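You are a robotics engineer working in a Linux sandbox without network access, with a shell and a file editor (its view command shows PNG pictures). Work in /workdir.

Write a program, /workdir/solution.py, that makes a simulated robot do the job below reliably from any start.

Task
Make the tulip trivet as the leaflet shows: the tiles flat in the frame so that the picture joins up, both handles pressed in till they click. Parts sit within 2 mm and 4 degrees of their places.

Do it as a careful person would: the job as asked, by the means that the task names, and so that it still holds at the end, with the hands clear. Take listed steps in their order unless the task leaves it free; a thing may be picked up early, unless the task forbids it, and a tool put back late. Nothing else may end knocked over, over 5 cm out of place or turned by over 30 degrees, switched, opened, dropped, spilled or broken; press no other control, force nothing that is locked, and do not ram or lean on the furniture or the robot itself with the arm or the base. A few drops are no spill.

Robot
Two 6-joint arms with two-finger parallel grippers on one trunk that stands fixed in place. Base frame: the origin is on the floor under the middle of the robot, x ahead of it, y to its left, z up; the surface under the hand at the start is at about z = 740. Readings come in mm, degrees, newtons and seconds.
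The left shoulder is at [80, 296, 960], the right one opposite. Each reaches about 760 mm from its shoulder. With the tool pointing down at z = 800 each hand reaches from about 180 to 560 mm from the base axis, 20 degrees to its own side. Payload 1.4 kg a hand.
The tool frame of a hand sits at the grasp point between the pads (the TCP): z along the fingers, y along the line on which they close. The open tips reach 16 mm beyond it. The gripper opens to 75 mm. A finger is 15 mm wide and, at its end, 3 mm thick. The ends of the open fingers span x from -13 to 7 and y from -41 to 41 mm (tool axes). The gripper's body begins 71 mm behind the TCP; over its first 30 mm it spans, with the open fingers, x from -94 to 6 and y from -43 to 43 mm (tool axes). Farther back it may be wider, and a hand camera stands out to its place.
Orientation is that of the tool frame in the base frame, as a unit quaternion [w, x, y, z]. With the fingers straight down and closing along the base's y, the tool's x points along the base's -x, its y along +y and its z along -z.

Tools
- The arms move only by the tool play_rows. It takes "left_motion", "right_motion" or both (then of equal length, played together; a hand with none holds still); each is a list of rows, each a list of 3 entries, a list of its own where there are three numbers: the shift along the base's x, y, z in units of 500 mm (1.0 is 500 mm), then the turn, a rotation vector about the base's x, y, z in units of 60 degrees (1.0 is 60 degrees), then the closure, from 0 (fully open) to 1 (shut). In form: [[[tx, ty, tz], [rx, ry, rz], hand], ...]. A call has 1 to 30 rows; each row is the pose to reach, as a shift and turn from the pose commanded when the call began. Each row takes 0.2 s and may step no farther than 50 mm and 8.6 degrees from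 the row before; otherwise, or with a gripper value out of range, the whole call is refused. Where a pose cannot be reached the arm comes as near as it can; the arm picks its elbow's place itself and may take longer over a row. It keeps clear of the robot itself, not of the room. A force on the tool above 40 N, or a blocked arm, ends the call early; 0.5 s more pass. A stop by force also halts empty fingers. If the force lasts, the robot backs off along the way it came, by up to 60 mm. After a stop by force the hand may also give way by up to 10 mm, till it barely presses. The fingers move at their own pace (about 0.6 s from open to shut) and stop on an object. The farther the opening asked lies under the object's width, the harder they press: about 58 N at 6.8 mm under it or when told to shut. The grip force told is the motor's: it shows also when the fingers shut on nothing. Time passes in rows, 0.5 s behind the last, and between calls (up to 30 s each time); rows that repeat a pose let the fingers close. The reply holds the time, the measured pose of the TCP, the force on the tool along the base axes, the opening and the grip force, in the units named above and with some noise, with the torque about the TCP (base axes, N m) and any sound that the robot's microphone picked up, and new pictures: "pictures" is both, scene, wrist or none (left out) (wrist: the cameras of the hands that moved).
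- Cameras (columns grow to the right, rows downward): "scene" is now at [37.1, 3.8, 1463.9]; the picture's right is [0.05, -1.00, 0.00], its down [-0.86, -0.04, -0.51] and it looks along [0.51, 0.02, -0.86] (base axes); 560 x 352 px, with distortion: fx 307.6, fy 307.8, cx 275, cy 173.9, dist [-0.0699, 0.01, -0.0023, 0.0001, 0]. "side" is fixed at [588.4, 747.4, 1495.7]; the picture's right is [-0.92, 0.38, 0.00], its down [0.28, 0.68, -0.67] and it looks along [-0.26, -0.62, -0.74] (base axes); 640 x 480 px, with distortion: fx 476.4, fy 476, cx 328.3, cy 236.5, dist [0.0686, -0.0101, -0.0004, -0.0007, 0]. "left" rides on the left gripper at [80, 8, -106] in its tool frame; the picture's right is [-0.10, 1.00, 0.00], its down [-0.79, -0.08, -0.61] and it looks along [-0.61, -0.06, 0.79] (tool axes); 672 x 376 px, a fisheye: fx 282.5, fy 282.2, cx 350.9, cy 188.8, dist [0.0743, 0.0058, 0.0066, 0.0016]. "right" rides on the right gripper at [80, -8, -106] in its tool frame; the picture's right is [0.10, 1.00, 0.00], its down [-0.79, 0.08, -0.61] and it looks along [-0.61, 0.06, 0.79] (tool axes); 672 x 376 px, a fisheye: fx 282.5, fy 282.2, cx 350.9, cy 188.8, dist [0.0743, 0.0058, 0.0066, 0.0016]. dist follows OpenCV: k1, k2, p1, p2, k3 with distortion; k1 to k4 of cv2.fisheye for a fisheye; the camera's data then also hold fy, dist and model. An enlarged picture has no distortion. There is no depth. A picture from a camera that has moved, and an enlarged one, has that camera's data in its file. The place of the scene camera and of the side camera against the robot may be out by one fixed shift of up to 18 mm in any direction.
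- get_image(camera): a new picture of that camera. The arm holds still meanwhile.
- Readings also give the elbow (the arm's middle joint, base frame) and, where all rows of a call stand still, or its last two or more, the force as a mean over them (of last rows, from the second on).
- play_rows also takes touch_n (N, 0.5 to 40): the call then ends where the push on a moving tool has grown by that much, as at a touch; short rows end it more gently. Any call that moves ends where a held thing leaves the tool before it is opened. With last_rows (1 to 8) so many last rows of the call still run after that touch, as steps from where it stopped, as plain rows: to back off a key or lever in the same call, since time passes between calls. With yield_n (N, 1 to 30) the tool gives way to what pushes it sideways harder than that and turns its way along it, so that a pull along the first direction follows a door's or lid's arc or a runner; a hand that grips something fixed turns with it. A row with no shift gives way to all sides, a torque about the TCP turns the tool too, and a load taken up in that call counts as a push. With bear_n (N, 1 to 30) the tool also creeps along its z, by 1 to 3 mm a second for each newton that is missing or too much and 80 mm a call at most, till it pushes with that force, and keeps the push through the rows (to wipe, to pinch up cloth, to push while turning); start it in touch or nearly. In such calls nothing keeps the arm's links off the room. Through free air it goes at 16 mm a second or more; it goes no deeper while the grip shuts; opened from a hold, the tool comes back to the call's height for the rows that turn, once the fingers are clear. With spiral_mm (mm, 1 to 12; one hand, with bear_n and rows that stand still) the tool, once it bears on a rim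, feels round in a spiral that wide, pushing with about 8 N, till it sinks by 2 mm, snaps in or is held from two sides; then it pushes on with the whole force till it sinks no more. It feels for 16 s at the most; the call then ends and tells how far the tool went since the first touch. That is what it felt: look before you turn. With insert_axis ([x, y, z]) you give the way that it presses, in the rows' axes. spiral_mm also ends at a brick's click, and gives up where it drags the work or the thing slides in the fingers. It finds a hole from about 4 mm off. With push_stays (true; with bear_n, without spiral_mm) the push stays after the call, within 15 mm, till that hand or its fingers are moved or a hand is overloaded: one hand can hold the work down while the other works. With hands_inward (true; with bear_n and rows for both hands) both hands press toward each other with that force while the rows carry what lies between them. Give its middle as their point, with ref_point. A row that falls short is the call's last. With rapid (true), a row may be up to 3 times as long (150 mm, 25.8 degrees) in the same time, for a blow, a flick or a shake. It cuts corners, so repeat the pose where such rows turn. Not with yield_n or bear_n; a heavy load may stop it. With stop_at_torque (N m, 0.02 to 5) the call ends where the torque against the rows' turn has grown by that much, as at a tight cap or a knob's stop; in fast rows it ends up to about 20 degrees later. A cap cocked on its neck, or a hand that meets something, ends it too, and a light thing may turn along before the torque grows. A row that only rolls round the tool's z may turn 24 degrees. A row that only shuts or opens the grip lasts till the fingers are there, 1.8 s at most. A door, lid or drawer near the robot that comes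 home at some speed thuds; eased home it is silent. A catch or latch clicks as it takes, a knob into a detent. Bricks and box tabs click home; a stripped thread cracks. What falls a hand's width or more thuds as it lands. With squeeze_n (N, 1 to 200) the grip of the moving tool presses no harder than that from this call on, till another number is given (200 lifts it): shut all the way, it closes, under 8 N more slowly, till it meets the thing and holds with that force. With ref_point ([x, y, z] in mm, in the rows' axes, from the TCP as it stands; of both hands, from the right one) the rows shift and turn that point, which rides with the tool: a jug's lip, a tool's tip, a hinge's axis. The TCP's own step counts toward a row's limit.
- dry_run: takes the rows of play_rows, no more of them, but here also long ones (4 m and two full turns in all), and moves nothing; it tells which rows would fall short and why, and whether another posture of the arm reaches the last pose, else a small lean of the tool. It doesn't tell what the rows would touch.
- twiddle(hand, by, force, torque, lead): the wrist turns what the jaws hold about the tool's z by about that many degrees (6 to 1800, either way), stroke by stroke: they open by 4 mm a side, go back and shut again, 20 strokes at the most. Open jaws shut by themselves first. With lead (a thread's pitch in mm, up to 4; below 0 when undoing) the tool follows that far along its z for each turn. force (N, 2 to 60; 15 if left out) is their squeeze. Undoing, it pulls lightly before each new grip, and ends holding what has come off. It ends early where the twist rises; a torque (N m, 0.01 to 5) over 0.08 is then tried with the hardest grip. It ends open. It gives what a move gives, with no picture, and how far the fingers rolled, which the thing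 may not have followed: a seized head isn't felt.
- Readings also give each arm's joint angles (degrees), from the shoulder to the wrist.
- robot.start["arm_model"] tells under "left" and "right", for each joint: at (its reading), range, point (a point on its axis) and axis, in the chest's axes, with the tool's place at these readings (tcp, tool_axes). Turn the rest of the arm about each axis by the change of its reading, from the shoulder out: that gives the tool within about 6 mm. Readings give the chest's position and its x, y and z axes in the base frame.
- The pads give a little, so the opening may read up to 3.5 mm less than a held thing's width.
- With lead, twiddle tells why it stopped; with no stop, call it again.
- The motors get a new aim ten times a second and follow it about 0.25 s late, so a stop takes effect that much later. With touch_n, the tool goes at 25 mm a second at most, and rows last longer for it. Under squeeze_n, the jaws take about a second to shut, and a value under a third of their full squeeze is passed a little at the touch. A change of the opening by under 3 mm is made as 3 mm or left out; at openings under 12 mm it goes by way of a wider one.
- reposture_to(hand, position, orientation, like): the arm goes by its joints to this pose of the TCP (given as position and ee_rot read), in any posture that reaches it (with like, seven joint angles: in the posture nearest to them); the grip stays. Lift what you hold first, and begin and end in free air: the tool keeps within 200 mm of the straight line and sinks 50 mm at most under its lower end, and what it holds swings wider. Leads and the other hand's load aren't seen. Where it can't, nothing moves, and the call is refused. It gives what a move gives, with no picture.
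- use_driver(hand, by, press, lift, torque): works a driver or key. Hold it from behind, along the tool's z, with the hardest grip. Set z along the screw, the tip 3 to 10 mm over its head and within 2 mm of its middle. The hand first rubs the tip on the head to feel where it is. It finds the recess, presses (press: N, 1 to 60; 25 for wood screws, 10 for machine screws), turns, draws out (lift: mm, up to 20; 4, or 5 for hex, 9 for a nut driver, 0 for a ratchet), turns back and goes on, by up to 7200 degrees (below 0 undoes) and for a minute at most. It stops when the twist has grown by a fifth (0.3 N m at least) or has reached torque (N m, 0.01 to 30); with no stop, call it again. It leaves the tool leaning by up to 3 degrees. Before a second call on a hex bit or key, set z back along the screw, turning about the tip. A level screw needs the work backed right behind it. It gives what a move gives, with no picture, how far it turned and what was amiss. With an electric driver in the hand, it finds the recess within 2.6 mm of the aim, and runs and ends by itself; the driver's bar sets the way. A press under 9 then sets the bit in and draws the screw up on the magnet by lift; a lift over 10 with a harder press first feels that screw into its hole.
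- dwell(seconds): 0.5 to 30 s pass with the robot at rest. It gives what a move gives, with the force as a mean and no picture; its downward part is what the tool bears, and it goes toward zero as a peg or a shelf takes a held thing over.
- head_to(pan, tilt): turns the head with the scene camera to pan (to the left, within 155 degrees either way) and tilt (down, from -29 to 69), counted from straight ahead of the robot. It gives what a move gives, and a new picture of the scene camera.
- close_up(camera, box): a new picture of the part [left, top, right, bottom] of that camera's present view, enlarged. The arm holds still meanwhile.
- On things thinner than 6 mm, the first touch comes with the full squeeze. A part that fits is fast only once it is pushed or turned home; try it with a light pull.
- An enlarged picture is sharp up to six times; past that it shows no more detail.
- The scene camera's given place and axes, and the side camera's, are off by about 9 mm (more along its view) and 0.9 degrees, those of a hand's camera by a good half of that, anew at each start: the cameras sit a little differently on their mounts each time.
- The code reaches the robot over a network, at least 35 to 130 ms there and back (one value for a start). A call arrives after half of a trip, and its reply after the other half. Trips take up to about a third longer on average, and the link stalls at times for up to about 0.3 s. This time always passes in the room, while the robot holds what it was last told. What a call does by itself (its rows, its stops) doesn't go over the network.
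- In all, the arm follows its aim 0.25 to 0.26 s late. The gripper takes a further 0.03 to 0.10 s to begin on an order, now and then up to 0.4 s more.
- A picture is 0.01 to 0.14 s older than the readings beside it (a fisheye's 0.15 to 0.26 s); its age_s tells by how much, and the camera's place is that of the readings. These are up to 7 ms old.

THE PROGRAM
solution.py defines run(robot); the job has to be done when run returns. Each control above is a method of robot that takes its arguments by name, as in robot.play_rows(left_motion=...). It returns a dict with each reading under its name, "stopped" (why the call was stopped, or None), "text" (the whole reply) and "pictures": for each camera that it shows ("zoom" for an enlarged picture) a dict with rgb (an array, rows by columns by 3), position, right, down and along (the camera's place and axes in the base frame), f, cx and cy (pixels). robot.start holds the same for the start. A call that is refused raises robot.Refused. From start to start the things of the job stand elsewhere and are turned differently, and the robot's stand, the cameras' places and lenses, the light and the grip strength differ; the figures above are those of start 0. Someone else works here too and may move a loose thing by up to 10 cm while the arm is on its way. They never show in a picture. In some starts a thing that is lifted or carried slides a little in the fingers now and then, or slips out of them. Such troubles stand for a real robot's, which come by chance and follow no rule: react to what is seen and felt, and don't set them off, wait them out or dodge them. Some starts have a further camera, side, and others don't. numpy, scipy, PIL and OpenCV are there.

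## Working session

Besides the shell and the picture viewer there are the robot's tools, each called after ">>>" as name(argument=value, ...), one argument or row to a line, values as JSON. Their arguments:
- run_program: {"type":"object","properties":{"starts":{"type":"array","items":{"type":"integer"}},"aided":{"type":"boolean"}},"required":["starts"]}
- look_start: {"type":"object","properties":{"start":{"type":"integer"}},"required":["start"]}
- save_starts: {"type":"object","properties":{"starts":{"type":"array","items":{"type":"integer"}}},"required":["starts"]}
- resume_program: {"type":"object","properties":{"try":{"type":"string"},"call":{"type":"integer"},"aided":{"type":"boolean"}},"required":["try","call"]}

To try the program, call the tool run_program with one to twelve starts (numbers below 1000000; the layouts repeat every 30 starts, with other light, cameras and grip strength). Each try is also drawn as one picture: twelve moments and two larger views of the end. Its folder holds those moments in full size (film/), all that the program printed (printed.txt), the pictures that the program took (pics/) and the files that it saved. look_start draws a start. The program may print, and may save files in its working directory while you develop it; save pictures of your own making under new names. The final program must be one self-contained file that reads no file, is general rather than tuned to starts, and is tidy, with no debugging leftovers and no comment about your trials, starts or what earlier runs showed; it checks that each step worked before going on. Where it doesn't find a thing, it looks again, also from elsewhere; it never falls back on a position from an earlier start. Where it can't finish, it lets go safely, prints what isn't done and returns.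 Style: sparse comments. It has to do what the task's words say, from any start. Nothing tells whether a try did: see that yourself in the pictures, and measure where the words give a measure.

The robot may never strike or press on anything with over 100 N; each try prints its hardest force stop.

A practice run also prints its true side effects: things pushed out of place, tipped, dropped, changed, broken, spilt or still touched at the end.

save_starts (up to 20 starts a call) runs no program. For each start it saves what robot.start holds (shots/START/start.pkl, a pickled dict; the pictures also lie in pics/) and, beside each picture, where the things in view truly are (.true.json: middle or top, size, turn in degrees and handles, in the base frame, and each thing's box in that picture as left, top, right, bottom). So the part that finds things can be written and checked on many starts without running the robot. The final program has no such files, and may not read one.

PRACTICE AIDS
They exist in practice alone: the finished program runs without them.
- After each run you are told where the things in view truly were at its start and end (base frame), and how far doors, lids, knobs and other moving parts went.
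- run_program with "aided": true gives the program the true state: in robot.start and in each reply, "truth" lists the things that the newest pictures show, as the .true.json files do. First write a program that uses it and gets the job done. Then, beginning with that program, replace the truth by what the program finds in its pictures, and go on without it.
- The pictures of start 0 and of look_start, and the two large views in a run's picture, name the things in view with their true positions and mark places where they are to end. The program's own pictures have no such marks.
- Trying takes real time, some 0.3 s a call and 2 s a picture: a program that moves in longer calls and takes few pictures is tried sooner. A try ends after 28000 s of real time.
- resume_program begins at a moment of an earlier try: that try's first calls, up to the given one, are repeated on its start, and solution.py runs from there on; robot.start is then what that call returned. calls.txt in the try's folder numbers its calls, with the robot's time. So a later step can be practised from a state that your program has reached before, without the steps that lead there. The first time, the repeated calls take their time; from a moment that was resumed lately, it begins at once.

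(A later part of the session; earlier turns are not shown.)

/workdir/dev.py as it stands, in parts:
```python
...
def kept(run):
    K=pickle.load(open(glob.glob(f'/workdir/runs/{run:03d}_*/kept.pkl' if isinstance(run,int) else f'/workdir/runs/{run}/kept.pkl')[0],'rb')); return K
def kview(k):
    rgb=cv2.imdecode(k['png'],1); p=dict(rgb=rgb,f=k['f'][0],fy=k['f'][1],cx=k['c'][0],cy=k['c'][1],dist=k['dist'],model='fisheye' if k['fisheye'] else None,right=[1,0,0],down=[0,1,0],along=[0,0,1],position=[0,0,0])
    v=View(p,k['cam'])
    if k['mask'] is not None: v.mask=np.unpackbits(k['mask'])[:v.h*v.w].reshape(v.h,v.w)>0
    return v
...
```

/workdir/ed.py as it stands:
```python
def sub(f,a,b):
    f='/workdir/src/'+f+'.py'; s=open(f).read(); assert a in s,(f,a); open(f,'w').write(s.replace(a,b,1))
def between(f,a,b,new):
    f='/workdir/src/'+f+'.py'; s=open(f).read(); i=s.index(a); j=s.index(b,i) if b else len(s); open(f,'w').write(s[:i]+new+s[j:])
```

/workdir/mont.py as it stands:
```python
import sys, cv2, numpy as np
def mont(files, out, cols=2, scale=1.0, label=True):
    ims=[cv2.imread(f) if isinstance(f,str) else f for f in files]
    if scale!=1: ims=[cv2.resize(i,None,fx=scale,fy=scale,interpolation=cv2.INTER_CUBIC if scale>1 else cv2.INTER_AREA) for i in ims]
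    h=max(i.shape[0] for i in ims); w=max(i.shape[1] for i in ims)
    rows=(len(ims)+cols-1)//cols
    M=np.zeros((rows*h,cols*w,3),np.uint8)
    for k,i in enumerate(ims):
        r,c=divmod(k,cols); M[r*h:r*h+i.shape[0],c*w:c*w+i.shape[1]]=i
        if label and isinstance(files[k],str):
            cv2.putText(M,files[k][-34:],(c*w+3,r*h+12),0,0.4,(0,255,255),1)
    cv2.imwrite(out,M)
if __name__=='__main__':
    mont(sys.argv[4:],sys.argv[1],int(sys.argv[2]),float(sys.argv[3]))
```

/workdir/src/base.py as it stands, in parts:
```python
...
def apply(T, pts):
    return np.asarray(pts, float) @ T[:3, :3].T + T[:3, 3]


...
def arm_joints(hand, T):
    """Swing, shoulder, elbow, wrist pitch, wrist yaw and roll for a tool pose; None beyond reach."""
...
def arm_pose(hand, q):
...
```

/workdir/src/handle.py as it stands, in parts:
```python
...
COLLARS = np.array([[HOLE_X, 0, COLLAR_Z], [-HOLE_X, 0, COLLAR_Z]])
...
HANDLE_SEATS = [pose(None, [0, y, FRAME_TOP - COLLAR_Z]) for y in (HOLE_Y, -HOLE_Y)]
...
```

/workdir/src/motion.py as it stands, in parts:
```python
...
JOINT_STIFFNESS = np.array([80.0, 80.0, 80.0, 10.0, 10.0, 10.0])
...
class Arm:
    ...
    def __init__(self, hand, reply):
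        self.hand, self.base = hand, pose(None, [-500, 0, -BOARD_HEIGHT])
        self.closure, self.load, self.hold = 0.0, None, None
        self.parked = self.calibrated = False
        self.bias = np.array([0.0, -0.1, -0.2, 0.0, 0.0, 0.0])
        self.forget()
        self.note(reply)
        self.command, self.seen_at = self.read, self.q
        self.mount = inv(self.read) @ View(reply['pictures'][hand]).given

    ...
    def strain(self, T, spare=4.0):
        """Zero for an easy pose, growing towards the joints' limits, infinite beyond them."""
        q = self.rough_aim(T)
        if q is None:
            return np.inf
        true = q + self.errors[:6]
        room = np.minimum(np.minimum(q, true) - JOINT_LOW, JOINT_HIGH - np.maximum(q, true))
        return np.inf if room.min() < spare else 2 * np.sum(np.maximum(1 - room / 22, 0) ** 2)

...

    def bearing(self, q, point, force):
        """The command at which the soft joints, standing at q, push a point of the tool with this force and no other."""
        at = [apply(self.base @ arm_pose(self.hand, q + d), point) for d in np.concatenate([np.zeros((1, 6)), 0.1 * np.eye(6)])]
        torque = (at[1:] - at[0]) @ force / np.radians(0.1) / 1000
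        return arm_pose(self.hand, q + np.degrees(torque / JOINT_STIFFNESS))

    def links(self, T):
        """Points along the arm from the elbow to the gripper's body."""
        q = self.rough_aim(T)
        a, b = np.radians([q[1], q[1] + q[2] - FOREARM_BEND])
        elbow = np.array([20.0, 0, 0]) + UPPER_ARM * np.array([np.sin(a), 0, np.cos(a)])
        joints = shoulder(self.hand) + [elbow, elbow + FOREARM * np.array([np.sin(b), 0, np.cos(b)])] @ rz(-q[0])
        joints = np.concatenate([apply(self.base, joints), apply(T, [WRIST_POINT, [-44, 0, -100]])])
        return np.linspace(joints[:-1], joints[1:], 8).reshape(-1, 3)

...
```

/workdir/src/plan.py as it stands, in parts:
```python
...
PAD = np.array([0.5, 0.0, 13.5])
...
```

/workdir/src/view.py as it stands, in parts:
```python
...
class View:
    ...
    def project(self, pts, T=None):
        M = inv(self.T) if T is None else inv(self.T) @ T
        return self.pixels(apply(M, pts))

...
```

View /workdir/v/a.png

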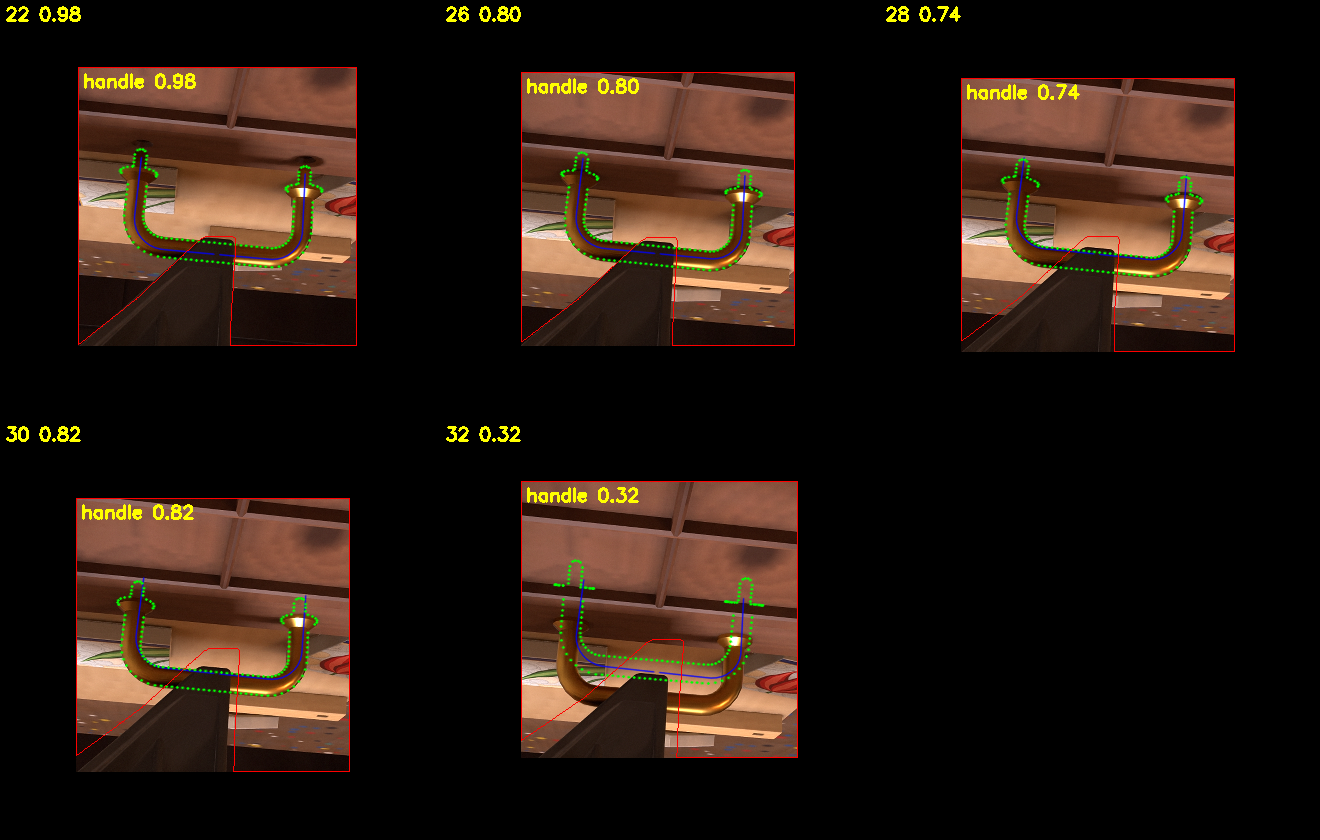

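```bash
cd /workdir && cat dev.py | head -60; python3 - <<'E'
exec(open('dev.py').read())
K=kept('019_start0'); ims=[]
for i in (26,28,30,32):
    k=K[i]; v=kview(k); im=v.rgb.astype(np.uint8)[:,:,::-1]
    print(im.shape)
    row=[]
    for c in COLLARS:
        uv=v.project(apply(HANDLE_SEATS[0],c)[None])[0].astype(int)
        crop=cv2.copyMakeBorder(im,100,100,100,100,0)[uv[1]+100-45:uv[1]+100+45,uv[0]+100-55:uv[0]+100+55]
        row.append(cv2.resize(crop[::-1,::-1],None,fx=3,fy=3,interpolation=cv2.INTER_CUBIC))
    ims+=row
mont(ims,'v/a.png',4)
E
```

```text
import pickle, json, glob, sys, time

for _f in ('base','picture','view','edges','kit','tile','gripper','handle','motion','site','plan'): exec(open(f'/workdir/src/{_f}.py').read())
np.set_printoptions(precision=2,suppress=True,linewidth=170)
from mont import mont
def load(path):
    d=json.load(open(path+'.json')); d={k:(np.array(v) if isinstance(v,list) else v) for k,v in d.items()}
    d['rgb']=cv2.imread(path+'.png')[:,:,::-1].copy(); return d
def bgr(rgb,gain=1.0): return np.clip(np.asarray(rgb,np.float32)[:,:,::-1]*gain,0,255).astype(np.uint8).copy()
def draw(v,polys,T=None,s=2,gain=1.3,col=(0,255,0),img=None):
    im=cv2.resize(bgr(v.rgb,gain),None,fx=s,fy=s,interpolation=cv2.INTER_CUBIC) if img is None else img
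    for p in polys:
        p=np.asarray(p,float); q=np.concatenate([np.linspace(a,b,12) for a,b in zip(p[:-1],p[1:])])
        uv=(v.project(q,T)+0.5)*s-0.5
        if np.abs(uv).max()<1e5: cv2.polylines(im,[np.round(uv*16).astype(np.int32)],False,col,1,cv2.LINE_AA,4)
    return im
def dots(im,uv,s=2,col=(0,255,0),r=1):
    for u in np.asarray(uv).reshape(-1,2):
        if np.abs(u).max()<1e4: cv2.circle(im,tuple(np.round(((u+0.5)*s-0.5)*16).astype(int)),int(r*16),col,-1,cv2.LINE_AA,4)
    return im
def rect(x0,x1,y0,y1,z): return [[x0,y0,z],[x1,y0,z],[x1,y1,z],[x0,y1,z],[x0,y0,z]]
def circle(c,r,n=16):
    a=np.linspace(0,2*np.pi,n+1); return np.stack([c[0]+r*np.cos(a),c[1]+r*np.sin(a),c[2]+0*a],1)
def things(l):
    t=l['truth']; return t['things'] if isinstance(t,dict) else t
def true_kit(s):
    for k in (s,s%30,s%30+30):
        for f in glob.glob(f'/workdir/shots/{k}/pics/*.true.json'):
            for t in json.load(open(f))['things']:
                if t['name']=='kit board': return pose(None,t['centre'][:2]+[753])
def survey(s,run='008'):
    L=pickle.load(open(f'/workdir/runs/{run}_start{s}/log.pkl','rb'))
    V=[View(l['pic']) for l in L]
    K=search_kit(V[0]); K,q,_=fit_kit(V[:1],K,(8,4,2)); 
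    for v in V: v.T=V[0].T
    K,q,_=fit_kit(V[:3],K,(4,2,2))
    return L,V,K,q
def world(s,run='008'):
    L,V,K,q=survey(s,run); Kt=true_kit(s)
    if Kt is None: Kt=pose(None,{6:[478,-120,753],12:[478,-20,753],15:[528,80,753]}[s%30])
    for v in V: v.T=inv(K)@v.T
    return L,V,Kt
for _f in ('rig','job'): exec(open(f'/workdir/src/{_f}.py').read())
def log(*a): pass
def keep(*a,**k): pass
def kept(run):
    K=pickle.load(open(glob.glob(f'/workdir/runs/{run:03d}_*/kept.pkl' if isinstance(run,int) else f'/workdir/runs/{run}/kept.pkl')[0],'rb')); return K
def kview(k):
    rgb=cv2.imdecode(k['png'],1); p=dict(rgb=rgb,f=k['f'][0],fy=k['f'][1],cx=k['c'][0],cy=k['c'][1],dist=k['dist'],model='fisheye' if k['fisheye'] else None,right=[1,0,0],down=[0,1,0],along=[0,0,1],position=[0,0,0])
    v=View(p,k['cam'])
    if k['mask'] is not None: v.mask=np.unpackbits(k['mask'])[:v.h*v.w].reshape(v.h,v.w)>0
    return v
def kdraw(k,s=1.5,gain=1.3):
    v=kview(k); t=k['tag']
    if t=='kit': im=draw(v,[rect(-69,69,-127,127,14),rect(-100,100,-370,370,0)]+[rect(x-27.6,x+27.6,y-27.6,y+27.6,14) for x in (-29,29) for y in (-58,0,58)],k['K'],s,gain)
    elif t=='tile':
        im=draw(v,[rect(-27,27,-27,27,0)],k['T'],s,gain,col=(255,0,0))
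        if k['M'] is not None: im=draw(v,[rect(-27,27,-27,27,0)],k['M'],s,gain,img=im)
    elif t=='handle':
        im=draw(v,[SPINE[:len(SPINE)//2],SPINE[len(SPINE)//2:]],k['T'],s,gain,col=(255,0,0))
(672, 672, 3)
(672, 672, 3)
(672, 672, 3)
(672, 672, 3)
```

View /workdir/v/a.png

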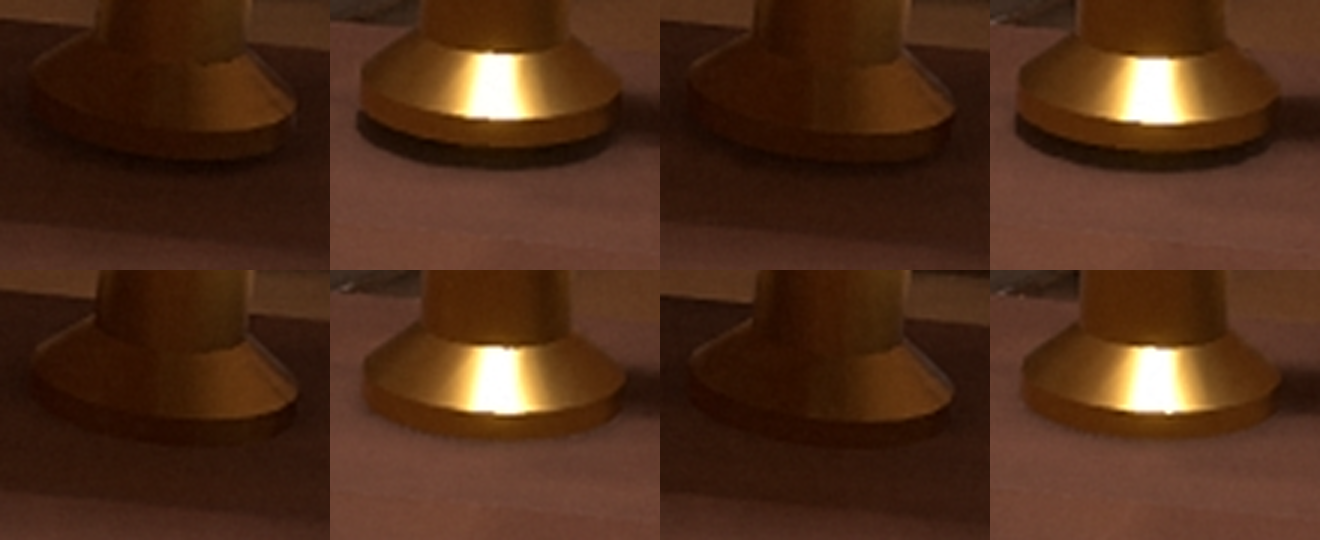

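```bash
cd /workdir && cat > solution.py <<'E'
def run(robot):
    s = robot.start
    print([k for k in s])
    print('\n'.join(l[:200] for l in s['text'].split('\n') if not l.startswith(('left_', 'right_', 'chest', 'head ', 'truth'))))
E
```

```text
(no output)
```

>>> resume_program(
  try="019_start0",
  call=58,
  aided=true,
)

```text
start 0: the program ran to its end; ended at 122 s after 0 calls; force stops 0; side effects: trivet handle is still touched; picture: runs/020_start0/film.png
truly, at the start (base frame, mm): yellow tulip tile middle [594.0, -252.0, 754.0], turned 151.0 degrees; red tulip tile middle [403.0, 259.0, 758.0], turned 159.0 degrees; purple tulip tile middle [450.0, 463.0, 755.0], turned -138.0 degrees; two-leaf tile middle [432.0, -180.0, 758.0], turned 104.0 degrees; stem tile middle [588.0, -51.0, 754.0], turned -90.0 degrees; one-leaf tile middle [523.0, 285.0, 758.0], turned 0.0 degrees; brass handle middle [444.0, 399.0, 773.0], turned 89.0 degrees; brass handle middle [458.0, -298.0, 756.0], turned -79.0 degrees; trivet frame middle [478.0, 80.0, 760.0], turned -90.0 degrees; kit board middle [478.0, 80.0, 752.0], turned -90.0 degrees
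truly, at the end (base frame, mm): yellow tulip tile middle [594.0, -252.0, 754.0], turned 151.0 degrees; red tulip tile middle [403.0, 259.0, 758.0], turned 159.0 degrees; purple tulip tile middle [450.0, 463.0, 755.0], turned -138.0 degrees; two-leaf tile middle [432.0, -180.0, 758.0], turned 104.0 degrees; stem tile middle [588.0, -51.0, 754.0], turned -90.0 degrees; one-leaf tile middle [523.0, 285.0, 758.0], turned 0.0 degrees; brass handle middle [478.0, 191.0, 779.0], turned 90.0 degrees; brass handle middle [458.0, -299.0, 756.0], turned -79.0 degrees; trivet frame middle [478.0, 80.0, 760.0], turned -90.0 degrees; kit board middle [478.0, 80.0, 752.0], turned -90.0 degrees; leaflet middle [745.0, 140.0, 873.0], turned -95.0 degrees
['stopped', 'text', 'clock', 'left_position', 'left_ee_rot', 'left_ft_force', 'left_wrist_torque', 'left_finger_gap', 'left_grip_force', 'left_joint angles', 'left_elbow', 'right_position', 'right_ee_rot', 'right_ft_force', 'right_wrist_torque', 'right_finger_gap', 'right_grip_force', 'right_joint angles', 'right_elbow', "left joints allow a turn about the tool's z of", 'chest position', 'chest axes', 'head pan, tilt', 'heard', 'truth', 'pictures', 'arm_model']
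clock: 121.5
left joints allow a turn about the tool's z of: [130.0, -100.0]
heard: snap
```

```bash
cd /workdir && cat src/tile.py && sed -n 1,60p src/kit.py && cat src/gripper.py | head -50
```

```text
# ---------------------------------------------------------------- seeing tiles
# Tile axes: origin in the middle of the painted face, x to the picture's top, y to its left.

TILES = ('yellow tulip', 'red tulip', 'purple tulip', 'two-leaf', 'stem', 'one-leaf')
TILE_HALF, TILE_THICK = 27.0, 10.0
CELL = {name: (1 - k // 3 * 2, 1 - k % 3) for k, name in enumerate(TILES)}
FACE_GRID = 0.997 * np.arange(26.5, -27, -1.0)
ARTWORK = cv2.imdecode(np.frombuffer(base64.b64decode(PICTURE), np.uint8), cv2.IMREAD_COLOR)[:, :, ::-1]
FACES = {name: np.log(ARTWORK[k // 3 * 54:k // 3 * 54 + 54, k % 3 * 54:k % 3 * 54 + 54].astype(np.float32) + 14)
         for k, name in enumerate(TILES)}


def seat_of(name):
    """A tile's place in the kit's axes."""
    row, column = CELL[name]
    return pose(None, [row * PITCH / 2, column * PITCH, POCKET_FLOOR + TILE_THICK])


def detail(image, valid, fine, coarse):
    """Band-pass of the valid part of an image, which takes out light and shade."""
    v = valid.astype(np.float32)

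    def smooth(s):
        return cv2.GaussianBlur(image * v[..., None], (0, 0), s, borderType=cv2.BORDER_CONSTANT) / \
            (cv2.GaussianBlur(v, (0, 0), s, borderType=cv2.BORDER_CONSTANT)[..., None] + 1e-4)
    return smooth(fine) - smooth(coarse)


def log_patch(view, T, xs, ys):
    grid = np.stack([*np.meshgrid(xs, ys, indexing='ij'), np.zeros((len(xs), len(ys)))], -1)
    uv = view.project(grid, T)
    scale = view.f[0] / np.linalg.norm(T[:3, 3] - view.T[:3, 3]) * abs(xs[1] - xs[0])
    rgb = view.sample(uv, round(0.35 * scale * 2) / 2 if scale > 1.5 else 0.0)
    seen = view.sees(uv)
    level = np.percentile(rgb[seen], 80) if seen.any() else 200.0
    return np.log(rgb + 0.07 * level + 1), seen, grid


def fit_tile(view, name, T, bands=((2.0, 9.0), (1.0, 5.0), (0.6, 3.0)), sure=(20.0, 20.0)):
    """Refines a tile's pose on its painted face; gives the pose and how alike the face looks."""
    start, alike = T, 0.0
    inner = np.zeros((54, 54), bool)
    inner[1:-1, 1:-1] = True
    stiff = stiffness_of(*sure)
    for fine, coarse in bands:
        for _ in range(8):
            patch, seen, grid = log_patch(view, T, FACE_GRID, FACE_GRID)
            valid = seen & inner
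            eye = apply(inv(T), view.T[:3, 3])
            if valid.mean() < 0.35 or eye[2] < 0.12 * np.linalg.norm(eye):
                return T, 0.0
            got, want = detail(patch, valid, fine, coarse), detail(FACES[name], valid, fine, coarse)
            a, b = got[valid], want[valid]
            alike = float((a * b).sum() / np.sqrt((a * a).sum() * (b * b).sum() + 1e-9))
            gain = np.sqrt(cv2.GaussianBlur((want ** 2).sum(-1) * valid, (0, 0), 10) /
                           (cv2.GaussianBlur((got ** 2).sum(-1) * valid, (0, 0), 10) + 1e-9))
            got = got * gain[..., None]
            du, dv = (-g[valid] for g in np.gradient((got + want) / 2, axis=(0, 1)))
            p = grid[valid]
            moves = np.stack([np.tile(a, (len(p), 1)) for a in T[:3, :3]] +
                             [np.radians(np.cross(a, p)) for a in T[:3, :3]], 1)
            sight = p - eye
            slide = moves[..., :2] - moves[..., 2:] * (sight[:, :2] / sight[:, 2:])[:, None]
            J = du[..., None] * slide[:, None, :, 0] + dv[..., None] * slide[:, None, :, 1]
            r = (got - want)[valid]
            size = np.linalg.norm(r, axis=1)
            noise = np.percentile(size, 75) + 0.01
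            w = 1 / (1 + (size / (2 * noise)) ** 2) / (3 * noise) ** 2 / max(1.0, 2 * fine) ** 2
            Jw = (J * w[:, None, None]).reshape(-1, 6)
            x = -np.linalg.solve(Jw.T @ J.reshape(-1, 6) + stiff, Jw.T @ r.ravel() + stiff @ np.concatenate(gap(start, T)))
            T = nudged(T, x / max(1.0, np.abs(x).max() / 6))
            if np.abs(x).max() < 0.05 * fine:
                break
    return T, alike


def match_tile(view, names, T, radius, turns, leans):
    """Best rough (likeness, name, pose) among shifts, turns and leans about the pose T."""
    xs = np.arange(round(radius / 2) + 13, -round(radius / 2) - 14, -1) * 2.0
    full = np.ones((27, 27), bool)
    small = {n: detail(cv2.resize(FACES[n], (27, 27), interpolation=cv2.INTER_AREA), full, 0.9, 8.0) for n in names}
    quarters = range(4) if max(turns) - min(turns) > 60 else (0,)
    best = (-1.0, None, T)
    for lean in leans:
        for turn in turns:
            M = pose(rot(lean) @ T[:3, :3] @ rz(turn), T[:3, 3])
            patch, seen, _ = log_patch(view, M, xs, xs)
            patch = detail(patch, seen, 0.9, 12.0) * seen[..., None]
            for n in names:
                for k in quarters:
                    match = cv2.matchTemplate(patch, np.ascontiguousarray(np.rot90(small[n], k)), cv2.TM_CCOEFF_NORMED)
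                    _, score, _, (j, i) = cv2.minMaxLoc(np.nan_to_num(match))
                    if score > best[0]:
                        best = (score, n, M @ pose(rz(90 * k), [xs[i + 13], xs[j + 13], 0]))
    return best


LEVEL = [(0, 0, 0)]
LEANS = [(20 * np.cos(a), 20 * np.sin(a), 0) for a in np.arange(8) * np.pi / 4]
ALL_TURNS = range(0, 90, 10)


def identify_tile(view, names, point, radius=24):
    """(likeness, name, pose) of the tile near a point, whichever way it lies."""
    best = (0.0, None, None)
    for leans in (LEVEL, LEANS[::2], LEANS[1::2], np.multiply(LEANS, 1.7)):
        score, name, T = match_tile(view, names, pose(None, point), radius, ALL_TURNS, leans)
        if score > 0.25:
            T, alike = fit_tile(view, name, T, ((2.0, 9.0), (1.0, 5.0)), ((30.0, 30.0, 2.0), 12.0))
            if alike > best[0] and tilt_of(T) < 50:
                best = (alike, name, T)
        if best[0] > 0.85:
            break
    return best


def peaks(score, count, spacing):
    top = (score == cv2.dilate(score, np.ones((spacing, spacing), np.uint8))) & (score > 0)
    at = np.argwhere(top)
    return at[np.argsort(-score[top])[:count]]


def table_map(views, z, step):
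    """The table top from above, pieced together from the views."""
    xs, ys = np.arange(-330, 250, step), np.arange(-620, 620, step)
    image, have = np.zeros((len(xs), len(ys), 3), np.float32), np.zeros((len(xs), len(ys)), bool)
    for v in sorted(views, key=lambda v: v.f[0]):
        rgb, seen = top_view(v, pose(None, [0, 0, z]), xs, ys)
        image[seen], have = rgb[seen], have | seen
    return image, have, xs, ys


def best_view(views, point, size=45.0):
    """The sharpest view that shows all round a point."""
    ring = point + size * np.array([[1, 1, 0], [1, -1, 0], [-1, 1, 0], [-1, -1, 0]])
    return max(views, key=lambda v: (v.sees(v.project(ring)).sum(), v.f[0]))


def find_tiles(views, names):
    """Poses of those of the named tiles that the views show."""
    z = TILE_THICK - 2
    image, have, xs, ys = table_map(views, z, 2.5)
    r, g, b = np.moveaxis(np.log(image + 0.25 * np.median(image[have]) + 1), -1, 0)
    light = cv2.GaussianBlur(g, (0, 0), 6) - np.median(g[have])
    tints = ((TILES[:1], np.minimum(r, g) - b), (TILES[1:2], r - np.maximum(g, b)),
             (TILES[2:3], np.minimum(r + 0.3, b) - g), (TILES[3:], g - np.maximum(r, b)))
    found = {}
    for group, tint in tints:
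        group = [n for n in group if n in names]
        tint = np.clip(tint - np.median(tint[have]) - 0.1, 0, 0.5) * have
        score = cv2.GaussianBlur(tint, (0, 0), 3.5) * np.clip(light + 0.3, 0.05, 1.0)
        for i, j in peaks(score, 10 if group else 0, 15):
            point = np.array([xs[i], ys[j], z])
            if any(np.linalg.norm(T[:2, 3] - point[:2]) < 25 for _, T in found.values()):
                continue
            alike, name, T = identify_tile(best_view(views, point), group, point)
            if alike > max(0.62, found.get(name, (0,))[0]):
                found[name] = (alike, T)
            if all(found.get(n, (0,))[0] > 0.78 for n in group):
                break
    return {n: T for n, (_, T) in found.items()}


# ---------------------------------------------------------------- the kit: board and frame
# All planning is in the kit's axes: origin on the board under the frame's middle, x away from the robot, z up.

BOARD, TABLE, BOARD_HEIGHT = (100.0, 370.0), -13.0, 753.0
FRAME, FRAME_TOP, POCKET_FLOOR, PITCH = (69.0, 127.0), 14.0, 9.0, 58.0
POCKET_HALF, WALL_TOP = 27.6, (27.8, 12.8)
HOLE_X, HOLE_Y = 32.0, 111.0
HOLDER, HOLDERS_AT, HOLDER_TOP = (45.0, 11.0), ((-50.0, 300.0), (-50.0, -305.0)), 12.0


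def box_outline(half, eye, z, step, corner, facing, centre=(0, 0)):
    """Points, tangents and outward directions along those sides of a rectangle that face the eye, or away."""
    pts, dirs, outs = [np.zeros((0, 3))], [np.zeros((0, 3))], [np.zeros((0, 3))]
    for axis, sign in ((0, 1), (0, -1), (1, 1), (1, -1)):
        out, along = sign * np.eye(3)[axis], np.eye(3)[1 - axis]
        n = int(2 * (half[1 - axis] - corner) / step) + 1
        t = np.linspace(-1, 1, n) * (half[1 - axis] - corner)
        p = np.append(centre, z) + out * half[axis] + t[:, None] * along
        sight = eye - p[0]
        if facing == (sight @ out > 0.06 * sight[2]):
            if sight @ out < 0:
                p += 0.5 * (unit(out * sight[2] - UP * (sight @ out)) - out - UP)
            pts.append(p)
            dirs.append(np.tile(along, (n, 1)))
            outs.append(np.tile(out, (n, 1)))
    return np.concatenate(pts), np.concatenate(dirs), np.concatenate(outs)


def hole_outlines(eye):
    """The far rims of the four bores, where the countersink meets the dark."""
    pts, dirs, outs = [], [], []
    for x in (-HOLE_X, HOLE_X):
        for y in (-HOLE_Y, HOLE_Y):
            c = np.array([x, y, FRAME_TOP - 2.0])
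            sight = c - eye
            steep = np.hypot(*sight[:2]) < -0.9 * sight[2]
            a = np.arctan2(sight[1], sight[0]) + np.radians(np.arange(-180, 180, 30) if steep else np.arange(-75, 76, 30))
            out = np.stack([np.cos(a), np.sin(a), 0 * a], 1)
            pts.append(c + 2.5 * out)
            dirs.append(np.cross(UP, out))
            outs.append(out)
    return np.concatenate(pts), np.concatenate(dirs), np.concatenate(outs)


def wall_outlines(eye, focal, offset, z, inward):
    """A line along each pocket wall that faces the eye."""
    pts, dirs, outs = [np.zeros((0, 3))], [np.zeros((0, 3))], [np.zeros((0, 3))]
    for row in (-0.5, 0.5):
        for column in (-1, 0, 1):
            for out in np.array([[1.0, 0, 0], [-1, 0, 0], [0, 1, 0], [0, -1, 0]]):
                along = np.cross(UP, out)
                p = [row * PITCH, column * PITCH, z] + offset * out + np.arange(-21, 22, 6)[:, None] * along
                sight = p - eye
                p = p[4.0 * focal * (sight @ out) / (sight ** 2).sum(1) > 2.0]
                pts.append(p)
                dirs.append(np.tile(along, (len(p), 1)))
                outs.append(np.tile(-out if inward else out, (len(p), 1)))
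    return np.concatenate(pts), np.concatenate(dirs), np.concatenate(outs)


# ---------------------------------------------------------------- the gripper in its own camera
# One finger's outline in tool axes, y counted from its pad: up the outer edge, over the tip, down the back.

FINGER = np.array([[6.5, 21.95, -44.8], [6.7, 15.05, -29.0], [6.7, 7.7, -11.4], [6.75, 5.6, 0.15], [6.85, 2.85, 14.85],
                   [6.8, 1.95, 15.85], [5.9, 0.27, 15.95], [-3.4, 0.08, 15.3], [-5.5, 0.08, 13.7], [-16.2, 0.04, 1.35],
                   [-25.6, 0.6, -9.2], [-40.1, 1.6, -25.75]])
FINGER_ROOT = np.array([[7.0, 30.0, -60.0], [7.0, 0.0, -60.0], [-75.0, 0.0, -60.0], [-75.0, 30.0, -60.0]])


def finger_points(points, opening, side):
    return (points + [0, opening / 2, 0]) * [1, side, 1]


def finger_outline(opening):
    pts, dirs, outs = [], [], []
    for k, (a, b) in enumerate(zip(FINGER, FINGER[1:])):
        n = int(np.clip(np.linalg.norm(b - a) / 0.8, 3, 12))
        out = [0, 1, 0] if k < 4 else [0.5, 0.3, 1] if k < 6 else [0, -1, 0]
        for side in (1, -1):
            pts.append(finger_points(a + (np.arange(n)[:, None] + 0.5) / n * (b - a), opening, side))
            dirs.append(np.tile(unit(b - a) * [1, side, 1], (n, 1)))
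            outs.append(np.tile(np.multiply(out, [1, side, 1]), (n, 1)))
    return np.concatenate(pts), np.concatenate(dirs), np.concatenate(outs)


def fit_fingers(shots, nominal):
    """The camera's true mount from (view, opening) pairs, and the share of the outline found."""
    for view, _ in shots:
        view.T = nominal
    scale = shots[0][0].f[0] / 282
    best = (nominal, 0.0)
    for start in ((0, 0, 0), (0, 6, 0), (0, -6, 0), (6, 0, 5), (-6, 0, -5)):
        T = pose(None, start)
        for reach in (12, 8, 5, 3, 2, 1.5):
            terms = []
            for view, opening in shots:
                pts, dirs, outs = finger_outline(opening)
                uv, nor, strength = find_edges(view, T, pts, dirs, outs, reach * scale, rising, 1.0)
                terms.append((view, pts, uv, nor, np.clip(strength * scale / 0.1 - 0.3, 0, 1)))
            T, misfit, _ = settle(T, terms, max(0.4, reach * scale / 4), (np.eye(4), stiffness_of(4.5, 0.4)))
        share = np.mean(np.concatenate([t[4] for t in terms]) * (np.abs(misfit) < 0.5 * scale))
        if share > best[1]:
            best = (inv(T) @ nominal, share)
        if share > 0.7:
            break
    return best
```

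```bash
cd /workdir && cat ed.py && python3 - <<'E'
from ed import *
between('motion.py', "    def bearing(self, q, point, force):", "    def links(self, T):", '''    def bearing(self, command, force):
        """The command, changed so that the soft joints push the load or the fingertips straight down with this force."""
        q, point = arm_joints(self.hand, command), self.hold[:3, 3] if self.load else PAD
        sink = np.array([apply(command, point)[2] - apply(arm_pose(self.hand, q + d), point)[2] for d in 0.1 * np.eye(6)])
        return arm_pose(self.hand, q + np.degrees(force * sink / np.radians(0.1) / 1000 / JOINT_STIFFNESS))

''')
sub('motion.py', "        self.parked = self.calibrated = False\n", "        self.parked = self.calibrated = False\n        self.mishaps = []\n")
sub('motion.py', '''        """Zero for an easy pose, growing towards the joints' limits, infinite beyond them."""''', '''        """Zero for an easy pose; more towards the joints' limits or where a step went wrong; infinite beyond the limits."""''')
sub('motion.py', "        return np.inf if room.min() < spare else 2 * np.sum(np.maximum(1 - room / 22, 0) ** 2)",
"""        if room.min() < spare:
            return np.inf
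        return 2 * np.sum(np.maximum(1 - room / 22, 0) ** 2) + sum(1.5 * np.exp(-np.sum((q - m) ** 2) / 400) for m in self.mishaps)""")
E
grep -n "def between" -A8 ed.py; grep -n "def bearing" -B2 -A9 src/motion.py; cat src/edges.py | sed -n 55,100p
```

```text
def sub(f,a,b):
    f='/workdir/src/'+f+'.py'; s=open(f).read(); assert a in s,(f,a); open(f,'w').write(s.replace(a,b,1))
def between(f,a,b,new):
    f='/workdir/src/'+f+'.py'; s=open(f).read(); i=s.index(a); j=s.index(b,i) if b else len(s); open(f,'w').write(s[:i]+new+s[j:])
3:def between(f,a,b,new):
4-    f='/workdir/src/'+f+'.py'; s=open(f).read(); i=s.index(a); j=s.index(b,i) if b else len(s); open(f,'w').write(s[:i]+new+s[j:])
178-            self.command = arm_pose(self.hand, self.q + np.sign(APPROACH) * slack(self.q) + self.bias)
179-
180:    def bearing(self, q, point, force):
181-        """The command at which the soft joints, standing at q, push a point of the tool with this force and no other."""
182-        at = [apply(self.base @ arm_pose(self.hand, q + d), point) for d in np.concatenate([np.zeros((1, 6)), 0.1 * np.eye(6)])]
183-        torque = (at[1:] - at[0]) @ force / np.radians(0.1) / 1000
184-        return arm_pose(self.hand, q + np.degrees(torque / JOINT_STIFFNESS))
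185-
186-    def links(self, T):
187-        """Points along the arm from the elbow to the gripper's body."""
188-        q = self.rough_aim(T)
189-        a, b = np.radians([q[1], q[1] + q[2] - FOREARM_BEND])
    tint = 3.0 * np.diff(cv2.GaussianBlur(paleness(rgb), (7, 1), 1.0), axis=1)
    return tint if rgb.shape[1] > 22 else np.sqrt(np.maximum(tint, 0) * changing(rgb))


def off_board(rgb):
    return np.sqrt(np.maximum(onto_board(rgb[:, ::-1])[:, ::-1] + 0.01, 0) * np.maximum(falling(rgb), 0))


def dark_line(rgb):
    light = np.log(brightness(rgb))
    light = (light[:, 1:] + light[:, :-1]) / 2
    hollow = cv2.morphologyEx(light, cv2.MORPH_BLACKHAT, np.ones((1, 11), np.uint8), borderType=cv2.BORDER_REPLICATE)
    return 0.4 * cv2.GaussianBlur(hollow, (7, 1), 1.2)


def stiffness_of(mm, degrees, axes=np.eye(3)):
    """The weight of a belief that holds within so many mm and degrees along these axes."""
    A = np.kron(np.eye(2), axes)
    return A @ np.diag(1 / np.concatenate([np.broadcast_to(mm, 3), np.broadcast_to(degrees, 3)]) ** 2) @ A.T


def settle(T, terms, sigma, prior=None, pivot=(0, 0, 0), rounds=4):
    """Robust pose that puts model points on the edges found.

    terms: (view, points, pixels, normals, weights); prior: (pose, stiffness).
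    """
    P = pose(None, pivot)
    steps = np.diag([0.1] * 3 + [0.05] * 3)

    def misfit(M):
        return np.concatenate([((v.project(p, M) - uv) * n).sum(1) for v, p, uv, n, _ in terms])

    def moved(x):
        return nudged(T @ P, x) @ inv(P)

    weight = np.concatenate([t[4] for t in terms])
    for k in range(rounds):
        r = misfit(T)
        J = np.stack([(misfit(moved(d)) - r) / d.sum() for d in steps], 1)
        s = sigma * (2.0 if k == 0 else 1.0)
        w = weight / (1 + (r / s) ** 2) ** 2 / s ** 2
        H, g = J.T @ (J * w[:, None]) + 1e-3 * np.eye(6), J.T @ (w * r)
        if prior is not None:
            H, g = H + prior[1], g + prior[1] @ np.concatenate(gap(prior[0] @ P, T @ P))
        T = moved(-np.linalg.solve(H, g))
    return T, misfit(T), HTraceback (most recent call last):
  File "<stdin>", line 2, in <module>
  File "/workdir/ed.py", line 4, in between
    f='/workdir/src/'+f+'.py'; s=open(f).read(); i=s.index(a); j=s.index(b,i) if b else len(s); open(f,'w').write(s[:i]+new+s[j:])
                                 ~~~~^^^
FileNotFoundError: [Errno 2] No such file or directory: '/workdir/src/motion.py.py'
```

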